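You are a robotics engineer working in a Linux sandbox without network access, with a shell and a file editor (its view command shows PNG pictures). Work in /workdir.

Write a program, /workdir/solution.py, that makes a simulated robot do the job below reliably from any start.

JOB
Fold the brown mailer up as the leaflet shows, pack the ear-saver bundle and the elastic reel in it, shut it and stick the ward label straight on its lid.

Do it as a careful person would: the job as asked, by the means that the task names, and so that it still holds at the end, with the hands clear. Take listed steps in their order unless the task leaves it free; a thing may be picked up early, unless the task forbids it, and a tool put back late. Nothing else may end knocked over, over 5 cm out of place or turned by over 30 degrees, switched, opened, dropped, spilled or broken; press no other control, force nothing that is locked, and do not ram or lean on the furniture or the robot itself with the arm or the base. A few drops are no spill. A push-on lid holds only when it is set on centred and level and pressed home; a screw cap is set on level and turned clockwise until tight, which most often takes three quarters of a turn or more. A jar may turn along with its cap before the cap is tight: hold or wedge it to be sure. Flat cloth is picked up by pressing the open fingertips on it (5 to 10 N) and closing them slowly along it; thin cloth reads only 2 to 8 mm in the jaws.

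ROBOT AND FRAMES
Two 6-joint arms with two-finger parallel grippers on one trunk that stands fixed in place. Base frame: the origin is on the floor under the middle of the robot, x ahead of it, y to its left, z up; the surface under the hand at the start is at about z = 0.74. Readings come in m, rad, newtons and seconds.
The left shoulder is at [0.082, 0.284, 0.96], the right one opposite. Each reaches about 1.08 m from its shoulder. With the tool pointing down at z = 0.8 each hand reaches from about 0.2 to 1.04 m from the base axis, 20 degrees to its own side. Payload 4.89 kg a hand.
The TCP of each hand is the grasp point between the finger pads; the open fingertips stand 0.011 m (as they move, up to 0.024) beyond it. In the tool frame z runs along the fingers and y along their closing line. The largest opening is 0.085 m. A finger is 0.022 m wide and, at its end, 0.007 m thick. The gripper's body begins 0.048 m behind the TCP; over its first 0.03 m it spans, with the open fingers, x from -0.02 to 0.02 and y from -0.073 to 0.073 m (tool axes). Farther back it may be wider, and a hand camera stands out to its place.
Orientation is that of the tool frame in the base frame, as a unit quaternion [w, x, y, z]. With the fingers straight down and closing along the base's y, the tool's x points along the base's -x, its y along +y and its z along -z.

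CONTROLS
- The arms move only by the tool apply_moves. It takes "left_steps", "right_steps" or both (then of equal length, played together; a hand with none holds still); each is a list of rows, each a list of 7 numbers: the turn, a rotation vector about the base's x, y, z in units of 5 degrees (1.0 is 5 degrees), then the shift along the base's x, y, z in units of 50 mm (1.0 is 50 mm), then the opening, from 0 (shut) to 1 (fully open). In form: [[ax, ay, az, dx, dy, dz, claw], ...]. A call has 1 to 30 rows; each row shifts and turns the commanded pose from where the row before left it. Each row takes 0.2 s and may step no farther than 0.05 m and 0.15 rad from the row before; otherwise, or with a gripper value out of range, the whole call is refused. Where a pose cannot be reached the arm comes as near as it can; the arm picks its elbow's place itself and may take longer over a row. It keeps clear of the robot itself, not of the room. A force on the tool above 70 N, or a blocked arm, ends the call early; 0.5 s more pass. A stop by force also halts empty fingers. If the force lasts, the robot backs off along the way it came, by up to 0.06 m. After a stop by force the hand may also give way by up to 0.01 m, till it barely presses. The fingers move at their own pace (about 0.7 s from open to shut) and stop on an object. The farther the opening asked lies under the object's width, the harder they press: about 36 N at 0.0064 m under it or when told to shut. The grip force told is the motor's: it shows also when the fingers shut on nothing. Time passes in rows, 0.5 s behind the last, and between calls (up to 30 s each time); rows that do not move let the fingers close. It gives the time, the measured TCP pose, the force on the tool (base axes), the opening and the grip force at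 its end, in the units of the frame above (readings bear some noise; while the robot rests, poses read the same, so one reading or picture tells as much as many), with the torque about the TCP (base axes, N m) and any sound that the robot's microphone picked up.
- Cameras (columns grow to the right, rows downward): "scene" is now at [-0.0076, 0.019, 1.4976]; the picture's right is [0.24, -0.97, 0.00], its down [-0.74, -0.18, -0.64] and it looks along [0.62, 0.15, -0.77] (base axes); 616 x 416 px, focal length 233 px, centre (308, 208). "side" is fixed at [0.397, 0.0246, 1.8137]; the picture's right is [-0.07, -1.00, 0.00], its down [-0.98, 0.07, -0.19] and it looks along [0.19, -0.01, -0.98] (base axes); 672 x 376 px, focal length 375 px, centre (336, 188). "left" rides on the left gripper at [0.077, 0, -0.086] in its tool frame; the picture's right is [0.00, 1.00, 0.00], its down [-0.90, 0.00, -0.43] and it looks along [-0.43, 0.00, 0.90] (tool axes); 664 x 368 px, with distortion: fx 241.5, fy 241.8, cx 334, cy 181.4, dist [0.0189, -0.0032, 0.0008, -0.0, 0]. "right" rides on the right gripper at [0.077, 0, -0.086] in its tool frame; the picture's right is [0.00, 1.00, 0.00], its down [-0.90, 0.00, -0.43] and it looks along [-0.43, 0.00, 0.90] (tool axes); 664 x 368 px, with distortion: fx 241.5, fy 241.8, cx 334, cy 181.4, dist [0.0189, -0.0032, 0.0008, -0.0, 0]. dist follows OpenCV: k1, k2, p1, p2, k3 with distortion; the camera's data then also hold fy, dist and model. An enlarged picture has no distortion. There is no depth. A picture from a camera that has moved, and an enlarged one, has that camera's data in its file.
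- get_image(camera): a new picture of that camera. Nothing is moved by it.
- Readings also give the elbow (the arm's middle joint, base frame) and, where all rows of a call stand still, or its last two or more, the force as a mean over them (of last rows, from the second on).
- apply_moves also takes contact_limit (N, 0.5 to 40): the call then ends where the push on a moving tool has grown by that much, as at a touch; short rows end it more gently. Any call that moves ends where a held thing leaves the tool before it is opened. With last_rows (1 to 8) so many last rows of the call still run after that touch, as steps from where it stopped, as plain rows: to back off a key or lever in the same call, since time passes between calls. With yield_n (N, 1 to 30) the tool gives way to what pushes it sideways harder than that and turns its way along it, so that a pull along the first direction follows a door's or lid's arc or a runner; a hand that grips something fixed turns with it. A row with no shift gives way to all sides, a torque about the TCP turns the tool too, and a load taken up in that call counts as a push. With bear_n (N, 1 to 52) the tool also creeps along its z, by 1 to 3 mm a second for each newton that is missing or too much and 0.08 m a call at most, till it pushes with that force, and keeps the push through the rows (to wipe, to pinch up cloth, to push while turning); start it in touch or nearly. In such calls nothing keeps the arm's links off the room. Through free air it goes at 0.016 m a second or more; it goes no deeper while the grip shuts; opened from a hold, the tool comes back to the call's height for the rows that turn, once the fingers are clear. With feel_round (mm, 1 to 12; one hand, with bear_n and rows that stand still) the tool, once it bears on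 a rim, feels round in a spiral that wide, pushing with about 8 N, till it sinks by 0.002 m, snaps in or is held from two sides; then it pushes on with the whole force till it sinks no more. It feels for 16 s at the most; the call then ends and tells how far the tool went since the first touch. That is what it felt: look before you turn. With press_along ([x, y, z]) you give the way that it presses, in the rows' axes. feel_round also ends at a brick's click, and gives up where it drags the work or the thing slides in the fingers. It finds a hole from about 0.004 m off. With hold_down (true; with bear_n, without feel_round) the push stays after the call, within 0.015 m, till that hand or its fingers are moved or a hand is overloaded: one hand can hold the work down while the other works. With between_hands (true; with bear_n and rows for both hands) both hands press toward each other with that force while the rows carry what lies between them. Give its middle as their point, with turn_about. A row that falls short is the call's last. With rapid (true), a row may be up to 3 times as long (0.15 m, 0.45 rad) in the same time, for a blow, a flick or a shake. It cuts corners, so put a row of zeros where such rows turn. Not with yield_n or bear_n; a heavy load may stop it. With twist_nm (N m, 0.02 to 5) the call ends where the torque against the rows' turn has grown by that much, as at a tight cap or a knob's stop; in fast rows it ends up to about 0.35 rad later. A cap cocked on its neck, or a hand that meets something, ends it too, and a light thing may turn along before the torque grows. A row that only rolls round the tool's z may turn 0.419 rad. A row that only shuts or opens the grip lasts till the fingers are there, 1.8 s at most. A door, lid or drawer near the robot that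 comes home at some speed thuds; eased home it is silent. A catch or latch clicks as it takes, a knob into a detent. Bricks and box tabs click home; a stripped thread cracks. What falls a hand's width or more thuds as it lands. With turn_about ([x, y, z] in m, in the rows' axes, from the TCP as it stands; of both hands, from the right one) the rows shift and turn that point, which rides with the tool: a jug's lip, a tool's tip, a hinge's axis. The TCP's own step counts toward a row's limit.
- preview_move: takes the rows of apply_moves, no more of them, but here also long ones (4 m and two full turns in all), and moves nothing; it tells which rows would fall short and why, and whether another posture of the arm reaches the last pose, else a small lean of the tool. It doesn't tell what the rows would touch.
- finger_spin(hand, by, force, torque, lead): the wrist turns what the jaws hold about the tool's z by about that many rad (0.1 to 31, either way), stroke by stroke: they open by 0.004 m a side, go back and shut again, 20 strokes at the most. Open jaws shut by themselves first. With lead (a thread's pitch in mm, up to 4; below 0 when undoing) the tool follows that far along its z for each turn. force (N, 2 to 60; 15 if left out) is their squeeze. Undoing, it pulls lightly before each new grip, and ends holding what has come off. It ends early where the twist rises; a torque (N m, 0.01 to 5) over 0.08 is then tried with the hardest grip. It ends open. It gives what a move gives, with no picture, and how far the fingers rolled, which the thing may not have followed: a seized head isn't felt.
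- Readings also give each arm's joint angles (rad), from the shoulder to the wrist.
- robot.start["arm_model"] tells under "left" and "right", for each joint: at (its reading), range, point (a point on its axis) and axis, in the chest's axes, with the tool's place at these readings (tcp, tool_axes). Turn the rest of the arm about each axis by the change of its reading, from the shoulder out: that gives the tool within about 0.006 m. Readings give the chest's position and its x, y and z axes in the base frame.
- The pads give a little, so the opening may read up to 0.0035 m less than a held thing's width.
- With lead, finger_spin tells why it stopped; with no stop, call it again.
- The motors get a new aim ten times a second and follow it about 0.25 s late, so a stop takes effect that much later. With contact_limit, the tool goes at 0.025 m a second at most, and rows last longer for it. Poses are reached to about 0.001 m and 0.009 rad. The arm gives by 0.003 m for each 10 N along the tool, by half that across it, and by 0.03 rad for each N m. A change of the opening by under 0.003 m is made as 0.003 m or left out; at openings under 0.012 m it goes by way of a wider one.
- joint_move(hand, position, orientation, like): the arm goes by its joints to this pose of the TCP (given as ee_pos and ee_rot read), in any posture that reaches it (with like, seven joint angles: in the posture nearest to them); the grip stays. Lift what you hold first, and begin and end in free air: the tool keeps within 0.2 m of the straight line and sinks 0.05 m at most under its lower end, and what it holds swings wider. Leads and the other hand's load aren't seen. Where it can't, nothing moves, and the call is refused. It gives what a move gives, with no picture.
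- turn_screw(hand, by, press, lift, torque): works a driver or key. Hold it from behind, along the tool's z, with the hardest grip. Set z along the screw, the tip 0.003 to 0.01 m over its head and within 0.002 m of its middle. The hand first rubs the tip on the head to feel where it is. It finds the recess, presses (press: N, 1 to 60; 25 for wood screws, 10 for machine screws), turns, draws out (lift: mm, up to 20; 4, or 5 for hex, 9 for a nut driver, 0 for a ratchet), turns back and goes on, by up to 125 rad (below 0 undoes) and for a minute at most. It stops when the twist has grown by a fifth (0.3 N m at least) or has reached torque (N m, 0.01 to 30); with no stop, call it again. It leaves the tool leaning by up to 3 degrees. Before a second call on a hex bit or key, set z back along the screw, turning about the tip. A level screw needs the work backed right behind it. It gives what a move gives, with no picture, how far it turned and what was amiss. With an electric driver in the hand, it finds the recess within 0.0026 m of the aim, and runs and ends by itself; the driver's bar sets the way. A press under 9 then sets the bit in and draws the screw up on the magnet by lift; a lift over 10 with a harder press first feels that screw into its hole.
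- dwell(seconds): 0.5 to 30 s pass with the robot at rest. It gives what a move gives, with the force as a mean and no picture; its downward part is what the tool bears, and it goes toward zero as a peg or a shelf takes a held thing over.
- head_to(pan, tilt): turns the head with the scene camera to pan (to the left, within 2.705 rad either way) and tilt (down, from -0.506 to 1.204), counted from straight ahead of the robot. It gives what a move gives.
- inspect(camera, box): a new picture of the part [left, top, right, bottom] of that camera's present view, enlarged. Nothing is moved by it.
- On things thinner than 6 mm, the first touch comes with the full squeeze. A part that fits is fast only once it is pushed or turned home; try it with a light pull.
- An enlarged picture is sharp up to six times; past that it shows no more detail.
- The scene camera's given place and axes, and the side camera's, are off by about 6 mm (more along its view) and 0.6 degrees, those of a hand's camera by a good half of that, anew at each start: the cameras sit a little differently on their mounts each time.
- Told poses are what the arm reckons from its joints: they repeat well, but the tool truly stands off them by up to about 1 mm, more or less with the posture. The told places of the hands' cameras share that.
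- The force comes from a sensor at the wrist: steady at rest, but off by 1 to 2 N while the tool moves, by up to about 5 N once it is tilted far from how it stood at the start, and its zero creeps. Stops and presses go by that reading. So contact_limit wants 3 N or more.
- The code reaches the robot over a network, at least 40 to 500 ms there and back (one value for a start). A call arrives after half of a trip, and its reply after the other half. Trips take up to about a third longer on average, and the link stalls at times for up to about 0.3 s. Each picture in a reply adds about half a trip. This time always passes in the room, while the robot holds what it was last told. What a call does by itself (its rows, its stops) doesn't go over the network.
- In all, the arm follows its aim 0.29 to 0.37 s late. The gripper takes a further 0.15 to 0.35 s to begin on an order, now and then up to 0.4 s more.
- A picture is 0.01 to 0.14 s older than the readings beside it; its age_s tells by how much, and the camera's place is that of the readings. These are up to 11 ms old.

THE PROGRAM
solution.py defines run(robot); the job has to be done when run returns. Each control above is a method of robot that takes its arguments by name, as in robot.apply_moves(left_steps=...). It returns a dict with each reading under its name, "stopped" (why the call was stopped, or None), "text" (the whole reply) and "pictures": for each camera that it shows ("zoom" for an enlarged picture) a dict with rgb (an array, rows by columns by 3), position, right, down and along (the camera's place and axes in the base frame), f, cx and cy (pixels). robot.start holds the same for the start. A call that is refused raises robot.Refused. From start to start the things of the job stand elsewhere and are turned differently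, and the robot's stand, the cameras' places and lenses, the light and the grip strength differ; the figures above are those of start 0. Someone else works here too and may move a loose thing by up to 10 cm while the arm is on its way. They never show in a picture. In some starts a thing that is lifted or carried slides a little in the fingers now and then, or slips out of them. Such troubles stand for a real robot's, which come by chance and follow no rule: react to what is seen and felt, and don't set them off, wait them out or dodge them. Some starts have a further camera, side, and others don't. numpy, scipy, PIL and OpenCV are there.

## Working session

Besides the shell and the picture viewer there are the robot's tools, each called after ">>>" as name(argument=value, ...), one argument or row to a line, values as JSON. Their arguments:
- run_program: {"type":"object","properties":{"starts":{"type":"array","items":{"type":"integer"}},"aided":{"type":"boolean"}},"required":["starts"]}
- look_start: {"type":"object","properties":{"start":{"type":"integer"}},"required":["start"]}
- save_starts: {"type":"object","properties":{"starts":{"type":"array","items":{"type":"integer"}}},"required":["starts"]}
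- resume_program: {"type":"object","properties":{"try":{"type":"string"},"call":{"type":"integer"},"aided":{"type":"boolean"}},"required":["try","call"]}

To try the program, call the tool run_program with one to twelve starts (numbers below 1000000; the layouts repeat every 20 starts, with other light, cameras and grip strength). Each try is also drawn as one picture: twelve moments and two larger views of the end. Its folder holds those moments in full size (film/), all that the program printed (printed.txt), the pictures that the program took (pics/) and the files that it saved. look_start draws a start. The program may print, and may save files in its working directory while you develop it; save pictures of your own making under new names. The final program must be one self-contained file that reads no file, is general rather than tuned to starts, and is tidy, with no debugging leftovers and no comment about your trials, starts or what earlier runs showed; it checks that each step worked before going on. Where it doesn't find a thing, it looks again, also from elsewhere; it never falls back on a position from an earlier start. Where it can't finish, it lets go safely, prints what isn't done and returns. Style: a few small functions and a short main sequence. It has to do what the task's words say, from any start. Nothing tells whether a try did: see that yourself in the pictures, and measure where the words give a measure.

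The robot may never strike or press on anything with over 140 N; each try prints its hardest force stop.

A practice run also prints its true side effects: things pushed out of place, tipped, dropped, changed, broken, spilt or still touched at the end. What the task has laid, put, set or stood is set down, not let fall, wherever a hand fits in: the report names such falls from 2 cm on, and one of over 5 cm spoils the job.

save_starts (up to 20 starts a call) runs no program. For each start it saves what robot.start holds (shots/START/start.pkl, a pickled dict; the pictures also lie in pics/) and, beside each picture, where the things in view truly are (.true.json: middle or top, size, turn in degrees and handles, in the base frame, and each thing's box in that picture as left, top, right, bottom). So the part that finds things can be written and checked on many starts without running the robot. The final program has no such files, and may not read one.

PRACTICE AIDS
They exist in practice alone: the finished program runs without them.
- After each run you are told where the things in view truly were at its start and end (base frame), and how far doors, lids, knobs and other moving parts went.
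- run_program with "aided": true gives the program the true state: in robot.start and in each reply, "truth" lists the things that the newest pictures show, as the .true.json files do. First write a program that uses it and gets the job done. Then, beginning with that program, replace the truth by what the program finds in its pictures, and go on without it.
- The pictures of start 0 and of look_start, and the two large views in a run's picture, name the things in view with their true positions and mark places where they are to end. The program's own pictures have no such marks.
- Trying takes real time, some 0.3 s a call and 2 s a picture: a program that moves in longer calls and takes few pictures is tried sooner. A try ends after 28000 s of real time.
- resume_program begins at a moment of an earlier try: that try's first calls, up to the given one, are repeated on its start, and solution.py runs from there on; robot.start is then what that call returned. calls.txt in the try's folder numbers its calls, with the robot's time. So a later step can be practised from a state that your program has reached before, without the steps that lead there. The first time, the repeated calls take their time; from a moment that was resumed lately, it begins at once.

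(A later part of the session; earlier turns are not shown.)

```bash
cd /workdir/dev && cat p3_plan.py p4_bench.py
```

```text
# ---------------------------------------------------------------- finding room to work

def bare_table(view):
    """The pixels of smooth and pale regions."""
    shade = cv2.GaussianBlur(view.light, (0, 0), 1) + 0.01
    rough = cv2.morphologyEx(shade, cv2.MORPH_GRADIENT, round_kernel(2)) / shade
    labels, count = ndimage.label((shade > 0.5) & (view.brown < 0.45) & (rough < 0.1) & (view.clear > 0))
    pale = np.r_[False, ndimage.mean(shade, labels, np.arange(1, count + 1)) > 0.8]
    return cv2.dilate(pale[labels].astype('u1'), round_kernel(2))


class Room:
    """Where the table is and what stands on it, as distances on a grid."""
    CELL, TALL = 8, 280
    GRID = level_grid((700, 0), 1200, CELL, TABLE)

    def __init__(self, views, known):
        """Reads the table from pictures. Whatever is on it besides the known solids counts as tall."""
        bare, covered = np.zeros((2,) + self.GRID.shape[:2])
        for view in views:
            open_view, plain = view.clear * (1 - cv2.dilate(view.silhouette(known), round_kernel(6))), bare_table(view)
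            bare += view.sample(view.clear * plain, self.GRID) > 0.5
            covered += view.sample(open_view * (1 - plain), self.GRID) > 0.5
        things = cv2.dilate(footprint(known, self.GRID), round_kernel(6)) > 0
        bare = cv2.morphologyEx((bare > covered).astype('u1'), cv2.MORPH_OPEN, round_kernel(2)) > 0
        labels, _ = ndimage.label(bare | things)
        places = self.GRID[bare & (labels == np.bincount(labels[things]).argmax())]
        table = footprint([places], self.GRID) > 0
        free = cv2.morphologyEx((bare | things).astype('u1'), cv2.MORPH_OPEN, round_kernel(5))
        tall = cv2.morphologyEx(self.behind_edge(places) * (1 - free), cv2.MORPH_OPEN, round_kernel(3))
        self.support = self.distance(~table)
        self.things = {'tall': (self.TALL, self.distance(tall > 0)), 'robot': (60, self.distance(self.GRID[..., 0] < 160))}

    def behind_edge(self, places):
        """The cells that may be table: those behind the longest edge that the seen part turns to the robot."""
        corners = cv2.approxPolyDP(cv2.convexHull(places[:, :2].astype('f')), 12, True)[:, 0]
        edges = np.roll(corners, -1, 0) - corners
        facing = corners[:, 0] * edges[:, 1] - corners[:, 1] * edges[:, 0] < 0
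        along = unit([*edges[np.argmax(np.linalg.norm(edges, axis=1) * facing)], 0])
        inside = np.ones(self.GRID.shape[:2], 'u1')
        for axis in (along, np.cross(Z, along)):
            low, high = (places @ axis).min(), (places @ axis).max()
            inside &= ((self.GRID @ axis > low + 25) | (high < 0)) & ((self.GRID @ axis < high - 25) | (low > 0))
        return inside

    def distance(self, mask):
        """How far each cell lies outside the mask; below zero inside it."""
        return ((ndimage.distance_transform_edt(~mask) - ndimage.distance_transform_edt(mask)) * self.CELL).astype('f')

    def put(self, name, solids):
        self.things[name] = np.vstack(solids)[:, 2].max() - TABLE, self.distance(footprint(solids, self.GRID) > 0)

    def look_up(self, field, points):
        cells = ((points[..., :2] - self.GRID[0, 0, :2]) / self.CELL + 0.5).astype(int).clip(0, len(field) - 1)
        return field[cells[..., 1], cells[..., 0]]

    def clearance(self, points, ignoring=()):
        """How far points are from the things that stand on the table."""
        gaps = []
        for height, field in map(self.things.get, set(self.things) - set(ignoring)):
            aside, over = self.look_up(field, points), points[..., 2] - TABLE - height
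            gaps.append(np.where(over > 0, np.hypot(np.maximum(aside, 0), over), aside))
        return np.min(gaps, axis=0)


class Rehearsal(Arms):
    """Goes through moves without the robot, to tell how much room the arms would have to spare."""

    def __init__(self, shoulder, start, moves=None):
        self.shoulder, self.frame, self.clicks, self.aims, self.moments = shoulder, Frame(0, 0, 0), 0, {}, []
        self.play({h: [self.frame.pose_to_base(pose)] for h, pose in start.items()})
        if moves:
            moves(self)
        kept, marks = [], np.zeros((0, 3 * len(start), 3))
        for moment in self.moments:
            mark = [pose.p + pose.R @ arm for pose in moment.values() for arm in (0 * Z, -240 * Z, 80 * X)]
            if (np.linalg.norm(marks - mark, axis=2).max(1) > 45).all():
                kept.append(moment)
                marks = np.r_[marks, [mark]]
        self.poses = {h: Pose(*map(np.array, zip(*(moment[h] for moment in kept)))) for h in start}
        tips = np.array([pose.tip + side * pose.R[:, 1] * pose.width / 2
                         for moment in self.moments for pose in moment.values() for side in NAME])
        self.tips = tips[np.unique((tips / 12).round(), axis=0, return_index=True)[1]]

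    def play(self, paths, **options):
        for row in zip(*paths.values()):
            self.aims.update(zip(paths, row))
            self.moments.append({h: self.aim(h) for h in self.aims})

    def force(self, hand):
        return np.zeros(3)

    def settle(self, hand):
        pass

    def wait(self, seconds):
        pass

    def postures(self, places):
        return {h: posture(h, self.shoulder[h], carried(places, poses.p), turn(Z, places[:, 2])[:, None] @ poses.R)
                for h, poses in self.poses.items()}

    def leeway(self, room, places, ignoring=()):
        """For each place of the frame, the least room in mm that is left anywhere."""
        arms, places = self.postures(np.atleast_2d(places)), np.atleast_2d(places)
        spare = [room.look_up(room.support, carried(places, self.tips[self.tips[:, 2] < 5])) - 5,
                 room.clearance(carried(places, self.tips), ignoring) - 10]
        for hand, (balls, radii, span, roll) in arms.items():
            spare += [790 - span, span - 185, 2 * (175 - np.abs(roll)),
                      gap_between(balls[..., :13, :], radii[:13], balls[..., -9:, :], radii[-9:]) - 20,
                      (room.clearance(balls[..., :-9, :], ignoring) - radii[:-9]).min(-1) - 5]
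            if -hand in arms:
                spare.append(gap_between(balls, radii, arms[-hand].balls[..., 10:, :], radii[10:]) - 25)
        self.spare = spare
        return np.concatenate(spare, axis=1).min(1)

    def low_parts(self, place):
        """Solids that cover where the hands come near the table."""
        parts = [(tip, 12) for tip in Frame(*place).to_base(self.tips)]
        for arm in self.postures(place[None]).values():
            parts += [part for balls in arm.balls[0] for part in zip(balls, arm.radii)]
        return [ball + disc(radius, 0, 0) for ball, radius in parts if ball[2] - radius < TABLE + 35]


def carried(places, points):
    """Points of a frame that stands at each of the places (x, y, yaw), in the base frame."""
    return points @ np.swapaxes(turn(Z, places[:, 2]), 1, 2) + (places * (1, 1, 0) + TABLE * Z)[:, None]


def outline(solids):
    points = along_edges(solids, edge_samples(solids))
    return points[np.unique((points / 22).round(), axis=0, return_index=True)[1]]


Slide = namedtuple('Slide', 'worth leeway way')


class Slides:
    """The places to which the mailer can be slid from where it is, and the effort that it takes."""
    PIVOT, STEPS = np.array([0, 50, 0]), np.array([20, 20, 7.5])
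    LATTICE = np.moveaxis(np.mgrid[-16:17, -16:17, -24:25], 0, -1)

    def __init__(self, room, frame, solids, ignoring):
        pivots = self.LATTICE.reshape(-1, 3) * self.STEPS + (*frame.to_base(self.PIVOT)[:2], frame.yaw)
        self.places, points = pivots - turn(Z, pivots[:, 2]) @ self.PIVOT, outline(solids)
        self.spare = np.concatenate([np.minimum(
            room.clearance(carried(part, points), ignoring).min(1),
            room.look_up(room.support, carried(part, block(-60, 60, 0, 80, 0, 0))).min(1))
            for part in np.array_split(self.places, 60)])
        toll = np.interp(self.spare, (-20, 5, 30), (2000, 120, 20)).reshape(self.LATTICE.shape[:3])
        self.effort = np.where(self.LATTICE.any(-1), np.inf, 0)
        for _ in range(70):
            self.effort = np.minimum(self.effort, ndimage.minimum_filter(self.effort, 3) + toll
                                     + 0.1 * np.linalg.norm(self.LATTICE, axis=-1))

    def best(self, leeway):
        """The slide to the place where leeway(places) is best for the effort."""
        def worth(spare, effort):
            return np.interp(spare, (-500, 4, 18), (-1500, 4, 18)) - 10 * (effort > 0) - effort / 60

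        effort = self.effort.ravel()
        hope = worth(self.spare + 5, effort)
        best = (-np.inf, 0, 0)
        for part in np.array_split(np.argsort(-hope)[:12000], 200):
            if hope[part[0]] < best[0]:
                break
            spare = np.minimum(leeway(self.places[part]), self.spare[part] + 5)
            best = max(best, *zip(worth(spare, effort[part]), spare, part))
        return Slide(*best[:2], self.way_to(best[2]))

    def way_to(self, number):
        """The places from the present one to this one, in straight stretches of at most five steps."""
        shape = self.effort.shape
        way, spare = [np.array(np.unravel_index(number, shape))], self.spare.reshape(shape)
        while self.effort[tuple(way[0])] > 0:
            near = (way[0] + np.argwhere(np.ones((3, 3, 3))) - 1).clip(0, np.subtract(shape, 1))
            way.insert(0, near[self.effort[tuple(near.T)].argmin()])

        def least(cells):
            return min(15, spare[tuple(np.round(cells).astype(int).T)].min())

        corners = [0]
        while corners[-1] < len(way) - 1:
            i = corners[-1]
            corners.append(max(k for k in range(i + 1, min(i + 6, len(way)))
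                               if least(np.linspace(way[i], way[k], k - i + 1)) >= least(way[i:k + 1])))
        return self.places.reshape(*shape, 3)[tuple(np.array(way)[corners].T)]


# ---------------------------------------------------------------- the bench: what lies where

class Bench:
    """Keeps track of the mailer and the things round it, and moves them to make room."""

    def __init__(self, arms):
        self.arms, self.room = arms, None
        self.mount_errors = {h: np.zeros(6) for h in NAME}
        self.folds, self.places = {}, {}
        self.middle = np.mean([arms.aim(h).tip[1] for h in NAME])
        self.closer = self.peel = None

    def look(self, *hands):
        """New pictures from these hands' cameras, with the robot's own parts left out."""
        views, arms = [], self.arms
        for hand in hands:
            view = View(arms.robot.get_image(camera=NAME[hand])['pictures'][NAME[hand]], hand, self.mount_errors[hand])
            view.hide_fingers(arms.measured(hand))
            for h in NAME:
                arm, first = posture(h, arms.shoulder[h], *arms.measured(h)[:2]), 10 * (h == hand)
                view.hide_balls(arm.balls[first:], arm.radii[first:])
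            views.append(view)
        return views

    def find(self, name, views, around, radius):
        """Looks for a thing on the table, and notes where it is. Returns whether it was seen."""
        thing = THINGS[name]
        grid = level_grid(around, radius, 3, TABLE + thing.level)
        allowed = self.room.look_up(self.room.support, grid) > 0
        if name in self.places:
            allowed &= self.room.look_up(self.room.things['tall'][1], grid) > -20
        place = locate(views, thing, grid, allowed)
        if place is not None:
            self.places[name] = facing_label(views, place) if name == 'feeder' else place
            self.room.put(name, standing(thing.solids, place))
        return place is not None

    def find_in_box(self, item, hand):
        """Looks for an item from a hand that stands over the box. Returns whether it was seen."""
        views, frame = self.look(hand), self.arms.frame
        if item == 'reel':
            place = reel_in_box(views[0], frame)
        else:
            place = locate(views, THINGS[item], level_grid(frame.origin, 100, 3, TABLE + 13))
        if place is not None:
            self.places[item] = place
        return place is not None

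    def overviews(self):
        """Yields pictures of the table from high above, from one place after another."""
        arms, aside = self.arms, np.sign(self.middle + 200)
        for y in self.middle + aside * np.array([0, -200, 120]):
            views = []
            for x, z, tilt in ((400, 470, 0), (500, 490, -25)):
                poses = {h: tip_at((x, y - h * 270, TABLE + z), lean(tilt), -X, 85) for h in NAME}
                arms.travel({h: arms.frame.pose_from_base(poses[h]) for h in NAME}, 400)
                views += self.look(*NAME)
            yield views

    def survey(self):
        """Finds the blank, the things and the free table."""
        views = []
        for more in self.overviews():
            views, self.places = views + more, {}
            place = locate(views, BLANK, level_grid((600, self.middle), 800, 5, TABLE))
            if place is None:
                continue
            self.room = Room(views, standing(BLANK.solids, place))
            if all(self.find(name, views, place, 700) for name in THINGS):
                known = {name: standing(THINGS[name].solids, self.places[name]) for name in THINGS}
                self.room = Room(views, sum(known.values(), standing(BLANK.solids, place)))
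                self.arms.frame = Frame(*place)
                for name, solids in known.items():
                    self.room.put(name, solids)
                return
        raise Failed('not all things were found')

    def seek(self, name):
        """Looks all over the table for a thing that is not where it was."""
        for views in self.overviews():
            if any(self.find(name, some, self.arms.frame.place, 700) for some in [views] + [[view] for view in views]):
                return
        raise Failed(f'the {name} is not to be seen')

    def calibrate(self):
        """Finds how the cameras sit on their mounts, from pictures of the flat blank."""
        views, blank = [], BLANK.solids
        for poses in calibration_poses():
            self.arms.fly_both({h: [pose] for h, pose in poses.items()})
            views += self.look(*NAME)

        def shape(numbers):
            self.mount_errors = {LEFT: numbers[3:9], RIGHT: numbers[9:]}
            for view in views:
                view.correct(self.mount_errors[view.hand])
            return standing(blank, numbers)

        start = sweep(views, 'brown', lambda n: standing(blank, n), self.arms.frame.place, (100, 100, 25))
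        numbers, _ = fit(views, 'brown', shape, [*start] + [0] * 12, [10, 10, 3] + [3, 3, 3, 0.4, 0.4, 0.4] * 2, (8, 4, 3))
        shape(numbers)
        self.arms.frame = Frame(*numbers[:3])

    def measure(self, hands, *creases):
        """Finds where the mailer lies and how far these creases are folded, from where the hands stand."""
        views = self.look(*hands)

        def shape(numbers):
            return standing(mailer({**self.folds, **dict(zip(creases, numbers[3:]))}), numbers)

        guess, results = [*self.arms.frame.place, *(self.folds.get(c, 0) for c in creases)], []
        for spans in ((15, 15, 4), (120, 120, 30)):
            start = sweep(views, 'brown', shape, guess, [*spans] + [80] * len(creases))
            results.append(fit(views, 'brown', shape, start, [8, 8, 3] + [10] * len(creases), (6, 4, 3)))
            if results[-1][1] > 0.7:
                break
        numbers, agreement = max(results, key=lambda result: result[1])
        if agreement < 0.35:
            raise Failed('the mailer does not look as it should')
        self.arms.frame = Frame(*numbers[:3])
        self.folds.update(zip(creases, numbers[3:]))
        return agreement

    def leeway(self, start, moves=None, ignoring=()):
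        """The room that is left in moves from these poses, while the other hand stays where it is."""
        start = {h: start.get(h, self.arms.aim(h)) for h in NAME}
        return Rehearsal(self.arms.shoulder, start, moves).leeway(self.room, self.arms.frame.place, ignoring)[0]

    def make_room(self, moves, options):
        """Brings the mailer to where there is room for moves(arms, option). Returns the option to take."""
        arms = self.arms
        rehearsals = [Rehearsal(arms.shoulder, {h: watch(h) for h in NAME}, lambda a: moves(a, option)) for option in options]

        def best(ignoring):
            slides = Slides(self.room, arms.frame, mailer(self.folds), ignoring)
            return max(((slides.best(lambda places: r.leeway(self.room, places, ignoring)), r, option)
                        for r, option in zip(rehearsals, options)), key=lambda choice: choice[0].worth)

        for attempt in range(16):
            plan, _, option = best(())
            if plan.worth < -12 and attempt < 3:
                other, rehearsal, _ = best(ITEMS)
                if other.worth > plan.worth + 12 and self.clear_away(other.way, rehearsal):
                    continue
            if len(plan.way) == 1:
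                break
            if self.folds:
                self.watch()
                slide(arms, max(NAME, key=lambda h: self.leeway({}, lambda a: pinch_front(a, h))), plan.way)
            else:
                self.drag_to(Frame(*plan.way[1]))
            self.measure(NAME)
        if plan.leeway < -25:
            raise Failed('there is no room to work')
        self.watch()
        return option

    def watch(self):
        """Brings both hands to where they look at the mailer."""
        away = {h: watch(h) for h in NAME if np.linalg.norm(self.arms.aim(h).p - watch(h).p) > 5}
        if away:
            self.arms.travel(away, 240)

    def drag_to(self, goal):
        """One stroke that drags the flat blank toward a goal, by the pair of spots that leaves most room."""
        arms, pivot = self.arms, Slides.PIVOT
        stroke = (-X @ arms.frame.R, pivot, arms.frame.from_base(goal.to_base(pivot)) - pivot, goal.yaw - arms.frame.yaw)

        def start(grips):
            return {h: over_grip(h, grips, stroke[0]).above(240) for h in NAME}

        choices = [{h: pivot + 3 * Z + h * way * np.array([x, y, 0]) for h in NAME}
                   for x, y in ((150, 0), (120, 120), (120, -120), (60, 135), (60, -135), (0, 140)) for way in (1, -1)]
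        grips = max(choices, key=lambda g: min(15, self.leeway(start(g), lambda a: drag(a, g, *stroke)))
                    + abs(g[LEFT][0]) / 30)
        arms.travel(start(grips), 240)
        self.measure(NAME)
        drag(arms, grips, *stroke)
        arms.frame = goal

    def in_frame(self, place):
        return np.array([*self.arms.frame.from_base((*place[:2], TABLE))[:2], place[2] - self.arms.frame.yaw])

    def ways_to_grip(self, item, place):
        turns = (0, 180) if item == 'bundle' else range(0, 360, 30)
        return [self.in_frame(place + (0, 0, angle)) for angle in turns]

    def best_grip(self, item, hands, rest):
        """The grip on an item that leaves most room: that room, the hand and the item's place in the frame."""
        def leeway(hand, spot):
            pose = grip_pose(item, spot).by(z=15)
            return min(40, self.leeway({**rest, hand: pose}, None, [item])) - abs(self.arms.roll(hand, pose)) / 20

        return max((leeway(h, spot), h, tuple(spot)) for h in hands for spot in self.ways_to_grip(item, self.places[item]))

    def pick(self, item, hands=NAME):
        """Picks an item up, looking again till it lies still under the fingers. Returns the hand."""
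        arms, width = self.arms, GRIPS[item][0]
        rest, hand, height = {h: arms.aim(h) for h in NAME}, None, 200
        for _ in range(12):
            seen, last = self.places[item], hand
            leeway, hand, spot = self.best_grip(item, hands, rest)
            if leeway < -40:
                break
            pose = grip_pose(item, spot)
            if last == -hand:
                arms.travel({last: rest[last]}, 250)
            if last != hand or np.linalg.norm(arms.aim(hand).p[:2] - pose.p[:2]) > 25 or arms.aim(hand).R[:, 0] @ pose.R[:, 0] < 0.8:
                height = max(height, 200)
                arms.travel({hand: pose.above(height)}, 250)
            else:
                arms.fly(hand, [pose.above(height)])
            if not self.find(item, self.look(hand), seen, 130 + height):
                if height > 300:
                    self.seek(item)
                    arms.travel(rest, 400)
                height = 200 if height > 300 else 330
            elif height > 40 or np.linalg.norm(self.places[item][:2] - seen[:2]) > 6:
                height = 40
            else:
                pose = grip_pose(item, min(self.ways_to_grip(item, self.places[item]), key=lambda s: abs(wrap(s[2] - spot[2]))))
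                if not arms.move(hand, [pose.above(34), pose], 5, contact_limit=6):
                    arms.move(hand, [pose.by(width=width - 8)] * 3)
                    arms.fly(hand, [pose.by(z=40, width=width - 8)], 15)
                    if self.holds(hand, item):
                        del self.room.things[item]
                        return hand
                    arms.move(hand, [pose.by(z=12, width=width - 8), pose.by(z=12), pose.by(z=12)], 10)
                height = 200
        raise Failed(f'the {item} could not be picked up')

    def holds(self, hand, item):
        return abs(self.arms.measured(hand).width - GRIPS[item][0]) < 5.5

    def clear_away(self, way, rehearsal):
        """Moves the items that lie in the mailer's way or the hands' to freer spots. Returns whether it moved any."""
        arms, room, moved = self.arms, self.room, False
        between = [place for a, b in zip(way, way[1:]) for place in np.linspace(a, b, 5)] + [way[-1]]
        needed = sum((standing(mailer(self.folds), place) for place in between), rehearsal.low_parts(way[-1]))
        needed = room.distance(footprint(needed, room.GRID) > 0)
        for item in ITEMS:
            place, points = self.places[item], outline(THINGS[item].solids)
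            spots = np.mgrid[-600:601:20, -600:601:20, 0:360:30].reshape(3, -1).T + place * (1, 1, 0)
            lying = carried(spots, points)
            spare = np.min([room.clearance(lying, [item]), room.look_up(room.support, lying) - 8,
                            room.look_up(needed, lying)], axis=(0, 2))
            now = room.look_up(needed, carried(place[None], points)).min()
            spots, spare = spots[spare > max(now + 20, 10)], spare[spare > max(now + 20, 10)]
            if now > 10 or not len(spots):
                continue
            reach = {h: Rehearsal(arms.shoulder, {h: grip_pose(item, (0, 0, 0))}).leeway(room, spots, [item]) for h in NAME}
            hands = [h for h in NAME if reach[h].max() > 10 and self.best_grip(item, [h], {})[0] > 0]
            if not hands:
                continue
            hand = self.pick(item, hands)
            worth = np.minimum(np.minimum(spare, reach[hand]), 35) - np.linalg.norm((spots - place)[:, :2], axis=1) / 40
            self.carry(hand, item, spots[worth.argmax()])
            moved = True
        return moved

    def carry(self, hand, item, spot):
        """Sets the item that a hand holds down at a spot of the table."""
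        arms = self.arms
        pose = grip_pose(item, self.in_frame(spot)).by(width=arms.aims[hand].width)
        arms.travel({hand: pose.above(50)}, 200 if self.folds else 110)
        set_down(arms, hand, pose)
        arms.fly(hand, [arms.aim(hand).above(240, 85)])
        self.places[item] = spot
        if not self.find(item, self.look(hand), spot, 400):
            self.room.put(item, standing(THINGS[item].solids, spot))
```

```bash
cd /workdir/dev && cat p5_job.py w.py mkd lq lg
```

```text
# ---------------------------------------------------------------- the job

def fold_walls(bench):
    """Stands the front and the back wall up."""
    arms = bench.arms
    hand = bench.make_room(wall_moves, (RIGHT, LEFT))
    bench.calibrate()
    for _ in range(4):
        fold_front(arms, hand)
        bench.folds.update(front=65, back=28)
        bench.measure([hand], 'front', 'back')
        if bench.folds['front'] > 45 and bench.folds['back'] > 18:
            break
    else:
        raise Failed('the front wall did not come up')
    for _ in range(3):
        fold_back(arms, -hand)
        bench.folds.update({'back': 90, ('back ear', LEFT): -35, ('back ear', RIGHT): -35})
        bench.measure(NAME, 'front', 'back', 'lid')
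        if bench.folds['back'] > 76:
            return
    raise Failed('the back wall does not stay up')


def fold_sides(bench):
    """Folds the ears in and rolls both side walls over them."""
    arms = bench.arms
    first = bench.make_room(side_moves, (LEFT, RIGHT))
    bench.measure(NAME, 'front', 'back')
    pinch_front(arms, -first)
    bench.folds['front'] = 90
    for hand in (first, -first):
        bench.measure([hand], 'back')
        fold_ears(arms, hand)
        clicks = arms.clicks
        raise_side(arms, hand, 45 if hand == first else 30)
        roll_side(arms, hand)
        if arms.clicks == clicks:
            raise Failed(f'the {NAME[hand]} side wall did not click home')
        bench.folds.update({(panel, hand): 90 for panel in ('front ear', 'back ear', 'outer wall', 'wall top', 'inner wall')})
        if hand == first:
            take_over(arms, hand)
    withdraw(arms, -first)
    unpinch(arms, first)
    bench.folds.update(back=90)
    bench.measure(NAME, 'lid', 'tuck')


def ways_to_peel(bench):
    """The hands and corners with which the label can be peeled off, or the best try."""
    def leeway(hand, side):
        rehearsal = Rehearsal(bench.arms.shoulder, {hand: before_feeder(side)}, lambda arms: peel_label(arms, hand, side))
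        return rehearsal.leeway(bench.room, bench.places['feeder'], ['feeder'])[0]

    ways = {(hand, side): leeway(hand, side) for hand in NAME for side in (RIGHT, LEFT)}
    return [way for way in ways if ways[way] >= min(10, max(ways.values()))]


def pack(bench):
    """Brings the box to where it can be packed, shut and labelled, and lays the items in it."""
    arms = bench.arms
    for item in ITEMS:
        bench.room.put(item, standing([disc(85, 0, 19)], bench.places[item]))
    packer = LEFT if bench.in_frame(bench.places['bundle'])[0] < 0 else RIGHT
    bench.closer, bench.peel, _ = bench.make_room(closing_moves, [(h, way, packer) for h in NAME for way in ways_to_peel(bench)])
    for item in ITEMS:
        bench.room.put(item, standing(THINGS[item].solids, bench.places[item]))
    for item in ITEMS:
        pack_item(bench, item, packer)


def pack_item(bench, item, hand):
    """Lays an item at its place in the box, clear of where the wings and the tuck flap will go."""
    arms = bench.arms
    for _ in range(5):
        place = bench.in_frame(bench.places[item])
        if (np.abs(place[:2]) < (100, 55)).all():
            take_in_box(arms, hand, item, place)
        else:
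            hand = bench.pick(item)
            carry_to_box(arms, hand, item)
        pose = packing_pose(item, hand, PACKED[item])
        if bench.holds(hand, item):
            set_down(arms, hand, pose)
        arms.fly(hand, [pose.above(110, 85).by(y=-15)])
        seen = bench.find_in_box(item, hand)
        withdraw(arms, hand)
        if not seen:
            bench.seek(item)
            bench.watch()
        bench.measure(NAME)
        off = bench.in_frame(bench.places[item]) - PACKED[item]
        if (np.abs([*off[:2], wrap(off[2], 180)]) <= PLAY[item]).all():
            bench.room.things.pop(item, None)
            return
    raise Failed(f'the {item} is not at its place in the box')


def shut(bench):
    """Folds wings and tuck flap and shuts the lid with them inside."""
    arms, hand = bench.arms, bench.closer
    fold_wings(arms, hand)
    bench.folds.update({('wing', h): 103 for h in NAME})
    fold_tuck(arms, hand)
    bench.folds.update(tuck=110, lid=4)
    bench.measure([-hand], 'lid', 'tuck')
    shut_lid(arms, hand)
    press_lid_home(arms, hand)
    bench.folds.update(tuck=90, lid=90)
    bench.measure(NAME, 'lid')
    if bench.folds['lid'] < 85:
        raise Failed('the lid does not stay shut')


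def fetch_label(bench):
    """Peels the label off its feeder and holds it over the lid."""
    arms, (hand, side), box = bench.arms, bench.peel, bench.arms.frame
    for _ in range(4):
        arms.frame = Frame(*bench.places['feeder'])
        arms.travel({hand: before_feeder(side)}, 200)
        views = bench.look(hand)
        if not bench.find('feeder', views, arms.frame.place, 250):
            raise Failed('the label feeder is not to be seen')
        if (np.abs(bench.in_frame(bench.places['feeder'])[:2]) < 10).all():
            break
    arms.frame = Frame(*bench.places['feeder'])
    off = fit_label(views, arms.frame, LABEL_ON_FEEDER)
    if off is None:
        raise Failed('there is no label on the feeder')
    arms.frame = Frame(*arms.frame.to_base((*off[:2], 0))[:2], arms.frame.yaw + off[2])
    peel_label(arms, hand, side)
    arms.frame = box
    arms.travel({hand: over_lid(side, 55)}, 170)


def stick_label(bench):
    """Sticks the label straight on the lid."""
    arms, (hand, side) = bench.arms, bench.peel
    for _ in range(3):
        fetch_label(bench)
        bench.measure([-hand])
        arms.travel({-hand: over_label(-hand)}, 180)
        off = fit_label(bench.look(-hand), arms.frame, LABEL_ON_LID + (0, 2, 48), 37)
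        if off is not None:
            break
        withdraw(arms, -hand)
    else:
        raise Failed('the label does not come off the feeder')
    lay_label(arms, hand, side, off)
    press_label(arms, -hand)
    views = bench.look(-hand)
    withdraw(arms, -hand)
    bench.measure(NAME, 'lid')
    off = fit_label(views, arms.frame, LABEL_ON_LID)
    if off is None or abs(off[2]) > 5:
        raise Failed('the label does not lie straight on the lid')


def let_go(arms):
    """Opens both hands a little and lifts them clear."""
    for hand in NAME:
        arms.settle(hand)
        pose = arms.aim(hand)
        pose = pose.by(width=min(85, pose.width + 20))
        try:
            arms.fly(hand, [pose, pose, Pose(pose.p - 50 * pose.R[:, 2], pose.R, pose.width).above(240)], 20)
        except (Failed, arms.robot.Refused):
            print(f'The {NAME[hand]} hand could not be lifted clear.')


STAGES = [('finding the things', Bench.survey), ('folding front and back wall', fold_walls),
          ('folding the side walls', fold_sides), ('packing', pack), ('shutting the lid', shut),
          ('sticking the label on', stick_label)]


def run(robot):
    bench = Bench(Arms(robot))
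    for number, (_, stage) in enumerate(STAGES):
        try:
            stage(bench)
        except (Failed, robot.Refused) as trouble:
            let_go(bench.arms)
            print(f'Stopped: {trouble}. Not done:', ', '.join(name for name, _ in STAGES[number:]) + '.')
            return
    print('The mailer is folded, packed, shut and labelled.')


# ======== dev wrapper: logs, truth, checkpoints
import os,glob,pickle,time,traceback,inspect as _insp
from PIL import Image as _Im
START=int(os.getcwd().split('start')[-1].split('_')[0]); LOG=open('log.txt','w'); TR={}; SEEN=set(); NCALL=[0]; BENCH=[]
def P(*a): print(*a,file=LOG,flush=True)
def V(v,d=0): return '['+' '.join(f'%.{d}f'%x for x in v)+']'
TN={'bundle':'ear-saver bundle','reel':'elastic reel','feeder':'ward label','mailer':'brown mailer'}
def tplace(n):
    t=TR.get(TN[n])
    if not(t and TN[n] in SEEN): return None
    p=np.array([t['centre'][0]*1e3,t['centre'][1]*1e3,t['yaw']])
    if n=='feeder': p[:2]=Frame(*p).to_base((0,47.5,0))[:2]
    return p
def angles(): return ' '.join(f"{''.join(x[0] for x in k.split())}={TR[k]['now']:.0f}" for k in sorted(SEEN) if 'now' in TR[k] and abs(TR[k]['now'])>1.5 and not 86<TR[k]['now']<95)
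def terr(n,pl,fr):
    t=tplace(n)
    if t is None: return ''
    e=np.array(pl)-t; return 'err'+V([*(np.r_[e[:2],0]@fr.R)[:2],wrap(e[2],{'bundle':180,'reel':1e-3}.get(n,360))],1)+(f" tilt{TR[TN[n]]['tilt']}" if TR[TN[n]]['tilt'] else '')
class Proxy:
    def __init__(s,r): s.r=r; s.start=r.start; s.Refused=r.Refused
    def __getattr__(s,k):
        f=getattr(s.r,k)
        def g(**kw):
            NCALL[0]+=1; r=f(**kw)
            if k=='get_image':
                for t in r.get('truth') or []: n=t['name'].replace('brown mailer ',''); TR[n]=t; SEEN.add(n)
            else:
                SEEN.clear()
                if r.get('stopped') and 'by as much as' not in r['stopped']: P(f'  #{NCALL[0]} STOP',r['stopped'][8:75])
                for l in r['text'].splitlines():
                    if 'heard' in l: P(f'  #{NCALL[0]}',l[:60])
            return r
        return g
def hook(owner,name,after):
    f=getattr(owner,name) if owner else globals()[name]
    def g(*a,**k):
        r=f(*a,**k)
        if not isinstance(a[0],Rehearsal): after(r,*a,**k)
        return r
    setattr(owner,name,g) if owner else globals().__setitem__(name,g)
def peek(tag,arms):
    if not AIDED[0]: return
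    arms.robot.get_image(camera='side' if 'side' in CAMS else 'scene'); P(f' #{NCALL[0]} {tag}',angles(),terr('mailer',arms.frame.place,arms.frame))
AIDED=[False]; CAMS=[]
def _keep(r,b,*hands): pickle.dump(dict(frame=b.arms.frame.place,folds=dict(b.folds),mount=b.mount_errors,poses={h:tuple(b.arms.measured(h)) for h in NAME},pics=[(v.hand,v.picture) for v in r],truth={k:TR[k] for k in SEEN}),open(f'look{NCALL[0]:03d}.pkl','wb'))
_vi=View.__init__
def _vinit(s,picture,*a): _vi(s,picture,*a); s.picture=picture
View.__init__=_vinit
hook(Bench,'look',_keep)
hook(Bench,'measure',lambda r,b,h,*c:P(f'#{NCALL[0]} meas',V(b.arms.frame.place),'q%.2f'%r,terr('mailer',b.arms.frame.place,b.arms.frame),V([b.folds[k] for k in c]) if c else '',angles() if c else ''))
hook(Bench,'calibrate',lambda r,b:P(f'#{NCALL[0]} cal',terr('mailer',b.arms.frame.place,b.arms.frame)))
hook(Bench,'find',lambda r,b,n,*a:P(f'#{NCALL[0]} find',n,V(b.in_frame(b.places[n]))+terr(n,b.places[n],b.arms.frame) if r else 'NOT SEEN'))
TERMS=['sup','tip']+[h+t for h in 'LR' for t in('far','near','roll','self','room','arm')]
def _room(o,b,mv,*a):
    r=Rehearsal(b.arms.shoulder,{h:watch(h) for h in NAME},lambda a:mv(a,o)); r.leeway(b.room,b.arms.frame.place)
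    P(f'#{NCALL[0]} room',V(b.arms.frame.place),o,','.join(t+'%.0f'%s.min() for t,s in zip(TERMS,r.spare) if s.size and s.min()<15))
hook(Bench,'find_in_box',lambda r,b,n,*a:P(f'#{NCALL[0]} inbox',n,V(b.in_frame(b.places[n]))+terr(n,b.places[n],b.arms.frame) if r else 'NOT SEEN'))
hook(Bench,'make_room',_room)
hook(Bench,'carry',lambda r,b,h,i,s:P(f'#{NCALL[0]} carried',i,V(s)))
hook(Bench,'drag_to',lambda r,b,g:P(f'#{NCALL[0]}  drag',V(g.place)))
hook(None,'fit_label',lambda r,v,f,*a:P(f'#{NCALL[0]} label',r if r is None else V(r,1)))
PEEK=['fold_ears','roll_side','fold_wings','shut_lid']
for _n in PEEK: hook(None,_n,lambda r,arms,*a,_n=_n:peek(_n,arms))
def run(robot):
    AIDED[0]='truth' in robot.start; CAMS[:]=robot.start.get('pictures') or ['scene']; px=Proxy(robot); b=Bench(Arms(px)); i0=0; t0=time.time()
    if robot.start['time']>0:
        for f in sorted(glob.glob(f'/workdir/runs/*start{START}*/ck_*.pkl')):
            d=pickle.load(open(f,'rb'))
            if abs(d['time']-robot.start['time'])<0.051 and np.allclose(d['pos'],robot.start['left_ee_pos']+robot.start['right_ee_pos'],atol=3e-4): D=d
        b.__dict__.update(D['bench']); b.room=Room.__new__(Room); b.room.__dict__.update(D['room']); b.arms.frame=Frame(*D['frame']); b.arms.aims={h:Pose(*p) for h,p in D['aims'].items()}
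        NCALL[0]=D['n']; i0=D['i']+1; CAMS[:]=D['cams']
    for i,(name,f) in list(enumerate(STAGES))[i0:]:
        try: f(b)
        except Exception as e:
            P(f'#{NCALL[0]} FAIL',repr(e)[:160],'@',' '.join(x.name for x in traceback.extract_tb(e.__traceback__)[1:] if x.name!='g'),'' if isinstance(e,Failed) else traceback.extract_tb(e.__traceback__)[-1].lineno)
            peek('end',b.arms); let_go(b.arms); break
        b.arms.wait(0.5); r=b.arms.reply
        pickle.dump(dict(i=i,n=NCALL[0],time=r['time'],pos=r['left_ee_pos']+r['right_ee_pos'],bench={k:v for k,v in b.__dict__.items() if k not in('arms','room')},room=b.room.__dict__,frame=b.arms.frame.place,aims={h:tuple(p) for h,p in b.arms.aims.items()},cams=list(CAMS)),open(f'ck_{i}.pkl','wb'))
        P(f'== {i} call {NCALL[0]} t={r["time"]:.0f} wall={time.time()-t0:.0f}')
        if i==globals().get('STOP'): break
#!/bin/bash
# dev build: all parts + wrapper; extra python lines as args
cd /workdir/dev; cat p0_base.py p1_view.py p2_moves.py p3_plan.py p4_bench.py p5_job.py w.py > ../solution.py; for l in "$@"; do echo "$l" >> ../solution.py; done; python -m py_compile ../solution.py
#!/usr/bin/env python3
import sys,glob,re,os
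R='/workdir/runs/'; n=int(sys.argv[1]) if len(sys.argv)>1 else max(int(d[:3]) for d in os.listdir(R) if d[:3].isdigit())
for d in sorted(glob.glob(R+'%03d_*'%n)):
    out=[]; dr=0
    for l in open(d+'/log.txt'):
        l=' '.join(l.split()); e=re.search(r'err\[(\S+) (\S+) (\S+)\]',l); q=re.search(r' q(\d\.\d+)',l)
        big=e and (max(abs(float(e[1])),abs(float(e[2])))>4.5 or abs(float(e[3]))>2.5) and out
        if ' drag ' in l: out.append('d'); continue
        if l.startswith('=='): out.append('|%s:%s'%(l.split()[1],l.split()[3])); last=l; continue
        if 'heard' in l: out.append('c%d'%l.count('click') if 'click' in l else l); continue
        if 'left the tool' in l: continue
        if ' room ' in l: out.append(l.split('room',1)[1].replace(', ',',')); continue
        if re.search('FAIL|STOP|NOT SEEN|carried|label|end |NOTE',l) or (any(o[0]=='|' for o in out) and (big or (q and float(q[1])<0.5))): out.append('\n  '+l[:230])
    print(os.path.basename(d),*out)
#!/bin/bash
# print logs of run number $1 (default last)
cd /workdir/runs; n=${1:-$(ls | sed 's/_.*//' | sort -n | tail -1)}; n=$(printf %03d $((10#$n)))
for d in ${n}_*; do echo "## $d"; grep -a -E "${2:-.}" $d/log.txt | sed -E "s/ e\[[^]]*\]//; s/ (liw|lwt|llw|rlw|riw|rwt|tf|row|low|rbe|lbe|lfe|rfe)=-?1\b//g" | cut -c1-260; done
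```

```bash
cd /workdir/dev && cat p1_view.py
```

```text
# ---------------------------------------------------------------- pictures

class View:
    """A picture from a hand's camera: where it was taken from and how card-like, blue or dark each pixel is."""

    def __init__(self, picture, hand, mount_error=np.zeros(6)):
        self.hand = hand
        self.K = np.array([[picture['f'], 0, picture['cx'] - 0.5],
                           [0, picture.get('fy', picture['f']), picture['cy'] - 0.5], [0, 0, 1]])
        left, _, right = np.linalg.svd([picture['right'], picture['down'], picture['along']])
        self.told_axes, self.told_position = left @ right, np.array(picture['position']) * 1000
        self.correct(mount_error)
        rgb = cv2.undistort(picture['rgb'], self.K, np.array(picture.get('dist', np.zeros(5)), float))
        rgb = cv2.GaussianBlur(rgb.astype('f'), (0, 0), 0.7)
        darkest = rgb.min(2)
        self.rgb = rgb / np.median(rgb[darkest >= np.percentile(darkest, 88)], axis=0)
        red, green, blue = np.moveaxis(self.rgb, 2, 0)
        self.light = self.rgb.mean(2)
        self.brown = np.clip((red - blue) / (red + blue + 0.06) / 0.26, 0, 1.3)
        self.blue = np.clip(((blue - red) / (red + blue + 0.1) - 0.05) / 0.25, 0, 1) * (blue > 1.05 * green)
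        self.dark = np.clip((0.62 - self.light) / 0.3, 0, 1)
        self.pale = np.clip(self.light, 0, 1) * np.clip(1.2 - self.brown, 0, 1)
        self.clear = np.ones_like(self.light)
        self.clear[:3] = self.clear[-3:] = self.clear[:, :3] = self.clear[:, -3:] = 0

    def hide_fingers(self, pose):
        """Leaves out the pixels that the camera's own gripper covers."""
        half, reach = pose.width / 2, finger_reach(pose.width)
        finger = (13, half - 2, reach + 2), (13, half + 11, reach + 2), (15, half + 23, reach - 42), (15, half - 2, reach - 42)
        links = finger[2], finger[3], (21, half + 34, reach - 46), (21, 76, -62), (21, 8, -58)
        for part in (finger, links, ((21, 0, -47), (21, 40, -47), (24, 40, -70), (24, 0, -70))):
            for side in NAME:
                corners = np.array([(x * i, y * side, z) for x, y, z in part for i in (-1, 1)])
                cv2.fillConvexPoly(self.clear, cv2.convexHull(self.project(pose.p + corners @ pose.R.T).astype('i')), 0)

    def hide_balls(self, balls, radii):
        for ball, radius in zip(balls, radii):
            if (ball - self.position) @ self.axes[2] > radius:
                outline = self.project(ball + 1.35 * radius * unit(np.argwhere(np.ones((4, 4, 4))) - 1.5))
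                cv2.fillConvexPoly(self.clear, cv2.convexHull(outline.astype('i')), 0)

    def correct(self, mount_error):
        """Allows for the camera's shift and turn on its mount."""
        self.position = self.told_position + mount_error[:3] @ self.told_axes
        self.axes = Rotation.from_rotvec(mount_error[3:], degrees=True).as_matrix() @ self.told_axes

    def project(self, points):
        seen = (points - self.position) @ self.axes.T @ self.K.T
        return np.clip(seen[..., :2] / np.maximum(seen[..., 2:], 1), -9000, 9000)

    def sample(self, image, points):
        """An image of this view's size, read at a grid of points in the room."""
        return read(image, self.project(points))

    def silhouette(self, solids, zoom=1):
        mask = np.zeros(np.multiply(self.light.shape, zoom), 'u1')
        for solid in solids:
            corners = ((self.project(solid) + 0.5) * zoom - 0.5) * 8
            cv2.fillConvexPoly(mask, cv2.convexHull(corners.round().astype('i')), 1, shift=3)
        return mask


def read(image, pixels):
    pixels = pixels.astype('f')
    return cv2.remap(image.astype('f', copy=False), pixels[..., 0], pixels[..., 1], cv2.INTER_LINEAR)


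# ---------------------------------------------------------------- shapes

def prism(outline, bottom, top):
    return np.array([(x, y, z) for z in (bottom, top) for x, y in outline], float)


def block(x0, x1, y0, y1, bottom, top):
    return prism([(x0, y0), (x1, y0), (x1, y1), (x0, y1)], bottom, top)


def disc(radius, bottom, top):
    return prism(radius * np.transpose(cos_sin(np.arange(0, 360, 15))), bottom, top)


def mirrored(half):
    return half + [(-x, y) for x, y in half[::-1]]


def mailer_panels():
    """For each panel: the panel it hangs on, its direction and distance from the middle, and its outline."""
    panels = {'floor': (None, Y, 0, mirrored([(103.3, -56.5), (103.3, 56.5)])),
              'front': ('floor', -Y, 56.5, mirrored([(100, -56.5), (100, -118.5)])),
              'back': ('floor', Y, 56.5, mirrored([(100, 56.5), (100, 119.5)])),
              'lid': ('back', Y, 119.5, mirrored([(92, 119.5), (92, 228)])),
              'tuck': ('lid', Y, 228, mirrored([(86.5, 228), (86.5, 265), (82, 278), (68, 284)]))}
    ear = [(100, 57.5), (147, 57.5), (151, 65), (151, 100), (126, 114.5), (100, 116)]
    sides = {'front ear': ('front', 100, [(x, -y) for x, y in ear]),
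             'back ear': ('back', 100, ear),
             'wing': ('lid', 92, [(92, 121), (105, 124), (121, 135), (144, 166), (144, 203), (92, 220)]),
             'outer wall': ('floor', 103.3, [(103.3, -57), (166.3, -57), (166.3, 57), (103.3, 57)]),
             'wall top': ('outer wall', 166.3, [(166.3, -53.5), (173.2, -53.5), (173.2, 53.5), (166.3, 53.5)]),
             'inner wall': ('wall top', 173.2, [(173.2, -53.5), (233, -50.5), (233, 50.5), (173.2, 53.5)])}
    for name, (parent, hinge, outline) in sides.items():
        for side in NAME:
            panels[name, side] = (parent if parent in panels else (parent, side), side * X, hinge,
                                  [(side * x, y) for x, y in outline])
    return panels


PANELS = mailer_panels()
Thing = namedtuple('Thing', 'colour solids marks level yaws')
LABEL = block(-38, 38, -35, 35, 0, 0.3)
LABEL_ON_LID = np.array([18, 0, 64])
BLUE_ENDS = [block(-70, -20, -13, 13, 0, 19), block(20, 70, -13, 13, 0, 19)]
FEEDER_TOP = [block(-56, -40, -56, 55, 74, 75), block(40, 56, -56, 55, 74, 75), block(-56, 56, -10, 55, 74, 75)]
LABEL_ON_FEEDER = np.array([0, -47.5, 75.5])
THINGS = {'bundle': Thing('blue', BLUE_ENDS, BLUE_ENDS, 10, range(0, 180, 10)),
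          'reel': Thing('dark', [disc(27, 0, 19)], [disc(27, 0, 19)], 10, [0]),
          'feeder': Thing('dark', [block(-60, 60, -59, 59, 0, 75)], FEEDER_TOP, 75, range(0, 360, 6))}
ITEMS = ('bundle', 'reel')


def mailer(folds):
    """The mailer's panels as solids, with its creases folded by these angles."""
    placed, solids = {None: (np.eye(3), np.zeros(3))}, []
    for name, (parent, outward, distance, outline) in PANELS.items():
        R, shift = placed[parent]
        hinge = outward * distance + 1.5 * Z
        fold = turn(np.cross(outward, Z), folds.get(name, 0))
        placed[name] = R @ fold, shift + R @ (hinge - fold @ hinge)
        solids.append(prism(outline, 0, 3) @ placed[name][0].T + placed[name][1])
    return solids


BLANK = Thing('brown', mailer({}), mailer({}), 0, range(0, 360, 4))


def edge_samples(solids, spacing=7):
    """Points along the edges of prisms, as corner numbers and how far between them each lies."""
    samples, first = [], 0
    for solid in solids:
        n = len(solid) // 2
        for a, b in [(k + i, k + (i + 1) % n) for k in (0, n) for i in range(n)] + [(i, i + n) for i in range(n)]:
            count = int(np.linalg.norm(solid[a] - solid[b]) / spacing + 0.4)
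            samples += [(first + a, first + b, (i + 0.5) / count) for i in range(count)]
        first += len(solid)
    a, b, part = np.transpose(samples)
    return a.astype(int), b.astype(int), part[:, None]


def along_edges(solids, samples):
    corners = np.vstack(solids)
    return corners[samples[0]] * (1 - samples[2]) + corners[samples[1]] * samples[2]


# ---------------------------------------------------------------- finding things

def round_kernel(radius):
    return cv2.getStructuringElement(cv2.MORPH_ELLIPSE, (2 * radius + 1,) * 2)


def level_grid(middle, radius, cell, z):
    steps = np.arange(-radius, radius + cell / 2, cell)
    xs, ys = np.meshgrid(middle[0] + steps, middle[1] + steps)
    return np.stack([xs, ys, np.full_like(xs, z, float)], -1)


def footprint(solids, grid):
    mask = np.zeros(grid.shape[:2], 'u1')
    for solid in solids:
        cells = (solid[:, :2] - grid[0, 0, :2]) / (grid[0, 1, 0] - grid[0, 0, 0])
        cv2.fillConvexPoly(mask, cv2.convexHull((cells * 8).round().astype('i')), 1, shift=3)
    return mask


def search(views, colour, solids, grid, yaws, allowed=1):
    """Where a shape stands out in this colour on the grid's level: a list of (contrast, x, y, yaw)."""
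    cell = grid[0, 1, 0] - grid[0, 0, 0]
    seen = sum(v.sample(v.clear, grid) for v in views)
    shade = (sum(v.sample(np.minimum(getattr(v, colour), 1) * v.clear, grid) for v in views) + 0.004) / (seen + 0.01)
    size = np.linalg.norm(np.vstack(solids)[:, :2], axis=1).max()
    rim = int(np.ceil(np.clip(size / 5, 10, 25) / cell))
    patch = level_grid((0, 0), (np.ceil(size / cell) + rim + 1) * cell, cell, 0)
    scores = []
    for yaw in yaws:
        turned = [solid @ turn(Z, yaw).T for solid in solids]
        inside = footprint(turned, patch)
        around = cv2.dilate(inside, round_kernel(rim)) - inside + 3 * (footprint([np.vstack(turned)], patch) - inside)
        scores.append(cv2.filter2D(shade, -1, inside / inside.sum() - around / around.sum()))
    contrast, best_yaw = np.max(scores, axis=0) * allowed, np.take(yaws, np.argmax(scores, axis=0))
    peaks = (contrast == ndimage.maximum_filter(contrast, int(40 / cell))) & (contrast > 0.36)
    return sorted(zip(contrast[peaks], *grid[peaks].T[:2], best_yaw[peaks]), reverse=True)[:20]


def match_edges(view, colour, solids, samples, reach):
    """Looks across a shape's outline for the step in colour. Returns which samples found it, where, the
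    outline's normals there and how many samples were in sight."""
    pixels = view.project(along_edges(solids, samples))
    corners = view.project(np.vstack(solids))
    normals = unit((corners[samples[1]] - corners[samples[0]])[:, ::-1] * (1, -1) + 1e-9)
    mask = view.silhouette(solids, 2)
    sides = read(mask, (pixels[:, None] + normals[:, None] * np.array([[-1], [1]]) + 0.5) * 2 - 0.5)
    normals *= np.sign(sides[:, :1] - sides[:, 1:])
    offsets = np.arange(-reach - 3, reach + 3.1, 0.5)
    lines = pixels[:, None] + normals[:, None] * offsets[:, None]
    in_sight = (np.abs(sides[:, 0] - sides[:, 1]) > 0.7) & (read(view.clear, lines).min(1) > 0.9)
    profile = read(getattr(view, colour), lines)
    step = profile[:, :-8] - profile[:, 8:]
    peak = np.argmax(step[:, 2:-2] * (1 - 0.3 * np.abs(offsets[6:-6]) / reach), axis=1) + 6
    rows, near = np.arange(len(peak))[:, None], peak[:, None] + np.arange(-5, 6)
    slope = np.maximum(0, profile[rows, near - 1] - profile[rows, near + 1]) ** 2 + 1e-9
    found = pixels + normals * ((slope * offsets[near]).sum(1) / slope.sum(1))[:, None]
    good = in_sight & (step[rows[:, 0], peak - 4] > 0.3)
    return good, found[good], normals[good], in_sight.sum()


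def fit(views, colour, shape, guess, doubt, reaches=(10, 5, 3)):
    """Fits the numbers of shape(numbers), a list of solids, to its outlines in the views. doubt tells how far
    each may be from its guess. Returns the numbers and the share of the outline that agrees."""
    numbers = guess = np.array(guess, float)
    samples = edge_samples(shape(guess))
    for reach in reaches:
        solids = shape(numbers)
        matches = [match_edges(view, colour, solids, samples, reach) for view in views]

        def misses(trial):
            points = along_edges(shape(trial), samples)
            return np.concatenate([((view.project(points[good]) - found) * normals).sum(1)
                                   for view, (good, found, normals, _) in zip(views, matches)])

        def costs(trial):
            miss = misses(trial) / (reach / 4)
            return np.r_[np.sign(miss) * np.sqrt(np.log1p(miss ** 2)), (trial - guess) / doubt]

        numbers = optimize.least_squares(costs, numbers, x_scale=doubt, max_nfev=15).x
    return numbers, (np.abs(misses(numbers)) < 1.5).sum() / (sum(m[3] for m in matches) + 10)


def sweep(views, colour, shape, guess, spans):
    """Moves each number in turn, within its span, to where the shape covers most of the colour."""
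    weights = [(np.minimum(getattr(view, colour), 1) - 0.5) * view.clear for view in views]

    def cover(numbers):
        solids = shape(numbers)
        return sum((view.silhouette(solids) * weight).sum() for view, weight in zip(views, weights))

    numbers = np.array(guess, float)
    for scale in (1, 0.5, 0.15):
        for change in np.diag(spans)[np.nonzero(spans)] * scale:
            trials = [(cover(numbers + change * t) - 25 * abs(t), t) for t in np.linspace(-1, 1, 11)]
            numbers = numbers + change * max(trials)[1]
    return numbers


def locate(views, thing, grid, allowed=1):
    """The place on the table that fits a thing best, or None."""
    found = []
    for contrast, *guess in search(views, thing.colour, thing.marks, grid, thing.yaws, allowed):
        place, agreement = fit(views, thing.colour, lambda n: standing(thing.solids, n), guess, (12, 12, 25), (10, 8, 6, 4, 3))
        found.append((contrast + agreement, *place))
    return np.array(max(found)[1:]) if found and max(found)[0] > 0.9 else None


def reel_in_box(view, frame):
    """The place of the reel in the box's shade, told by its pale core in a black ring, or None."""
    grid = frame.to_base(level_grid((0, 0), 110, 1, 22))
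    radius = np.linalg.norm(level_grid((0, 0), 22, 1, 0), axis=-1)
    match = cv2.matchTemplate(view.sample(np.log(view.rgb[..., 0] + 0.03), grid), (radius < 11.5).astype('f'),
                              cv2.TM_CCOEFF_NORMED, mask=((radius > 9) & (radius < 22)).astype('f'))
    grid = grid[22:-22, 22:-22]
    match = np.nan_to_num(match, posinf=0) * view.sample(view.clear, grid)
    return np.array([*grid.reshape(-1, 3)[match.argmax(), :2], frame.yaw]) if match.max() > 0.55 else None


def fit_label(views, frame, middle, pitch=0):
    """How far the label's middle is from this point of the frame (x, y) and how far it is turned, or None."""
    def shape(numbers):
        x, y, skew, more_pitch, roll = numbers
        R = turn(X, -pitch - more_pitch) @ turn(Y, roll) @ turn(Z, skew)
        return [frame.to_base(LABEL @ R.T + middle + (x, y, 0))]

    doubt = (6, 6, 8) + (0.5 + pitch / 10,) * 2
    fits = [fit(views, 'pale', shape, (x, y, skew, 0, 0), doubt, (14, 8, 5, 3))
            for x, y, skew in [(0, 0, 0)] + [(x, y, skew) for x in (-10, 10) for y in (-10, 10) for skew in (-18, 0, 18)]]
    numbers, agreement = max(fits, key=lambda result: result[1])
    return numbers[:3] if agreement > 0.4 else None


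def facing_label(views, place):
    """The feeder's place, turned by quarters till its front is the side with the white label."""
    def darkness(turned):
        patch = Frame(*turned).to_base(level_grid((0, -34), 20, 2, LABEL_ON_FEEDER[2]))
        return sum(view.sample(view.dark * view.clear, patch).sum() for view in views)

    return min((place + (0, 0, angle) for angle in (0, 90, 180, -90)), key=darkness)


def standing(solids, place, z=0):
    return [Frame(*place[:3]).to_base(solid + z * Z) for solid in solids]
```

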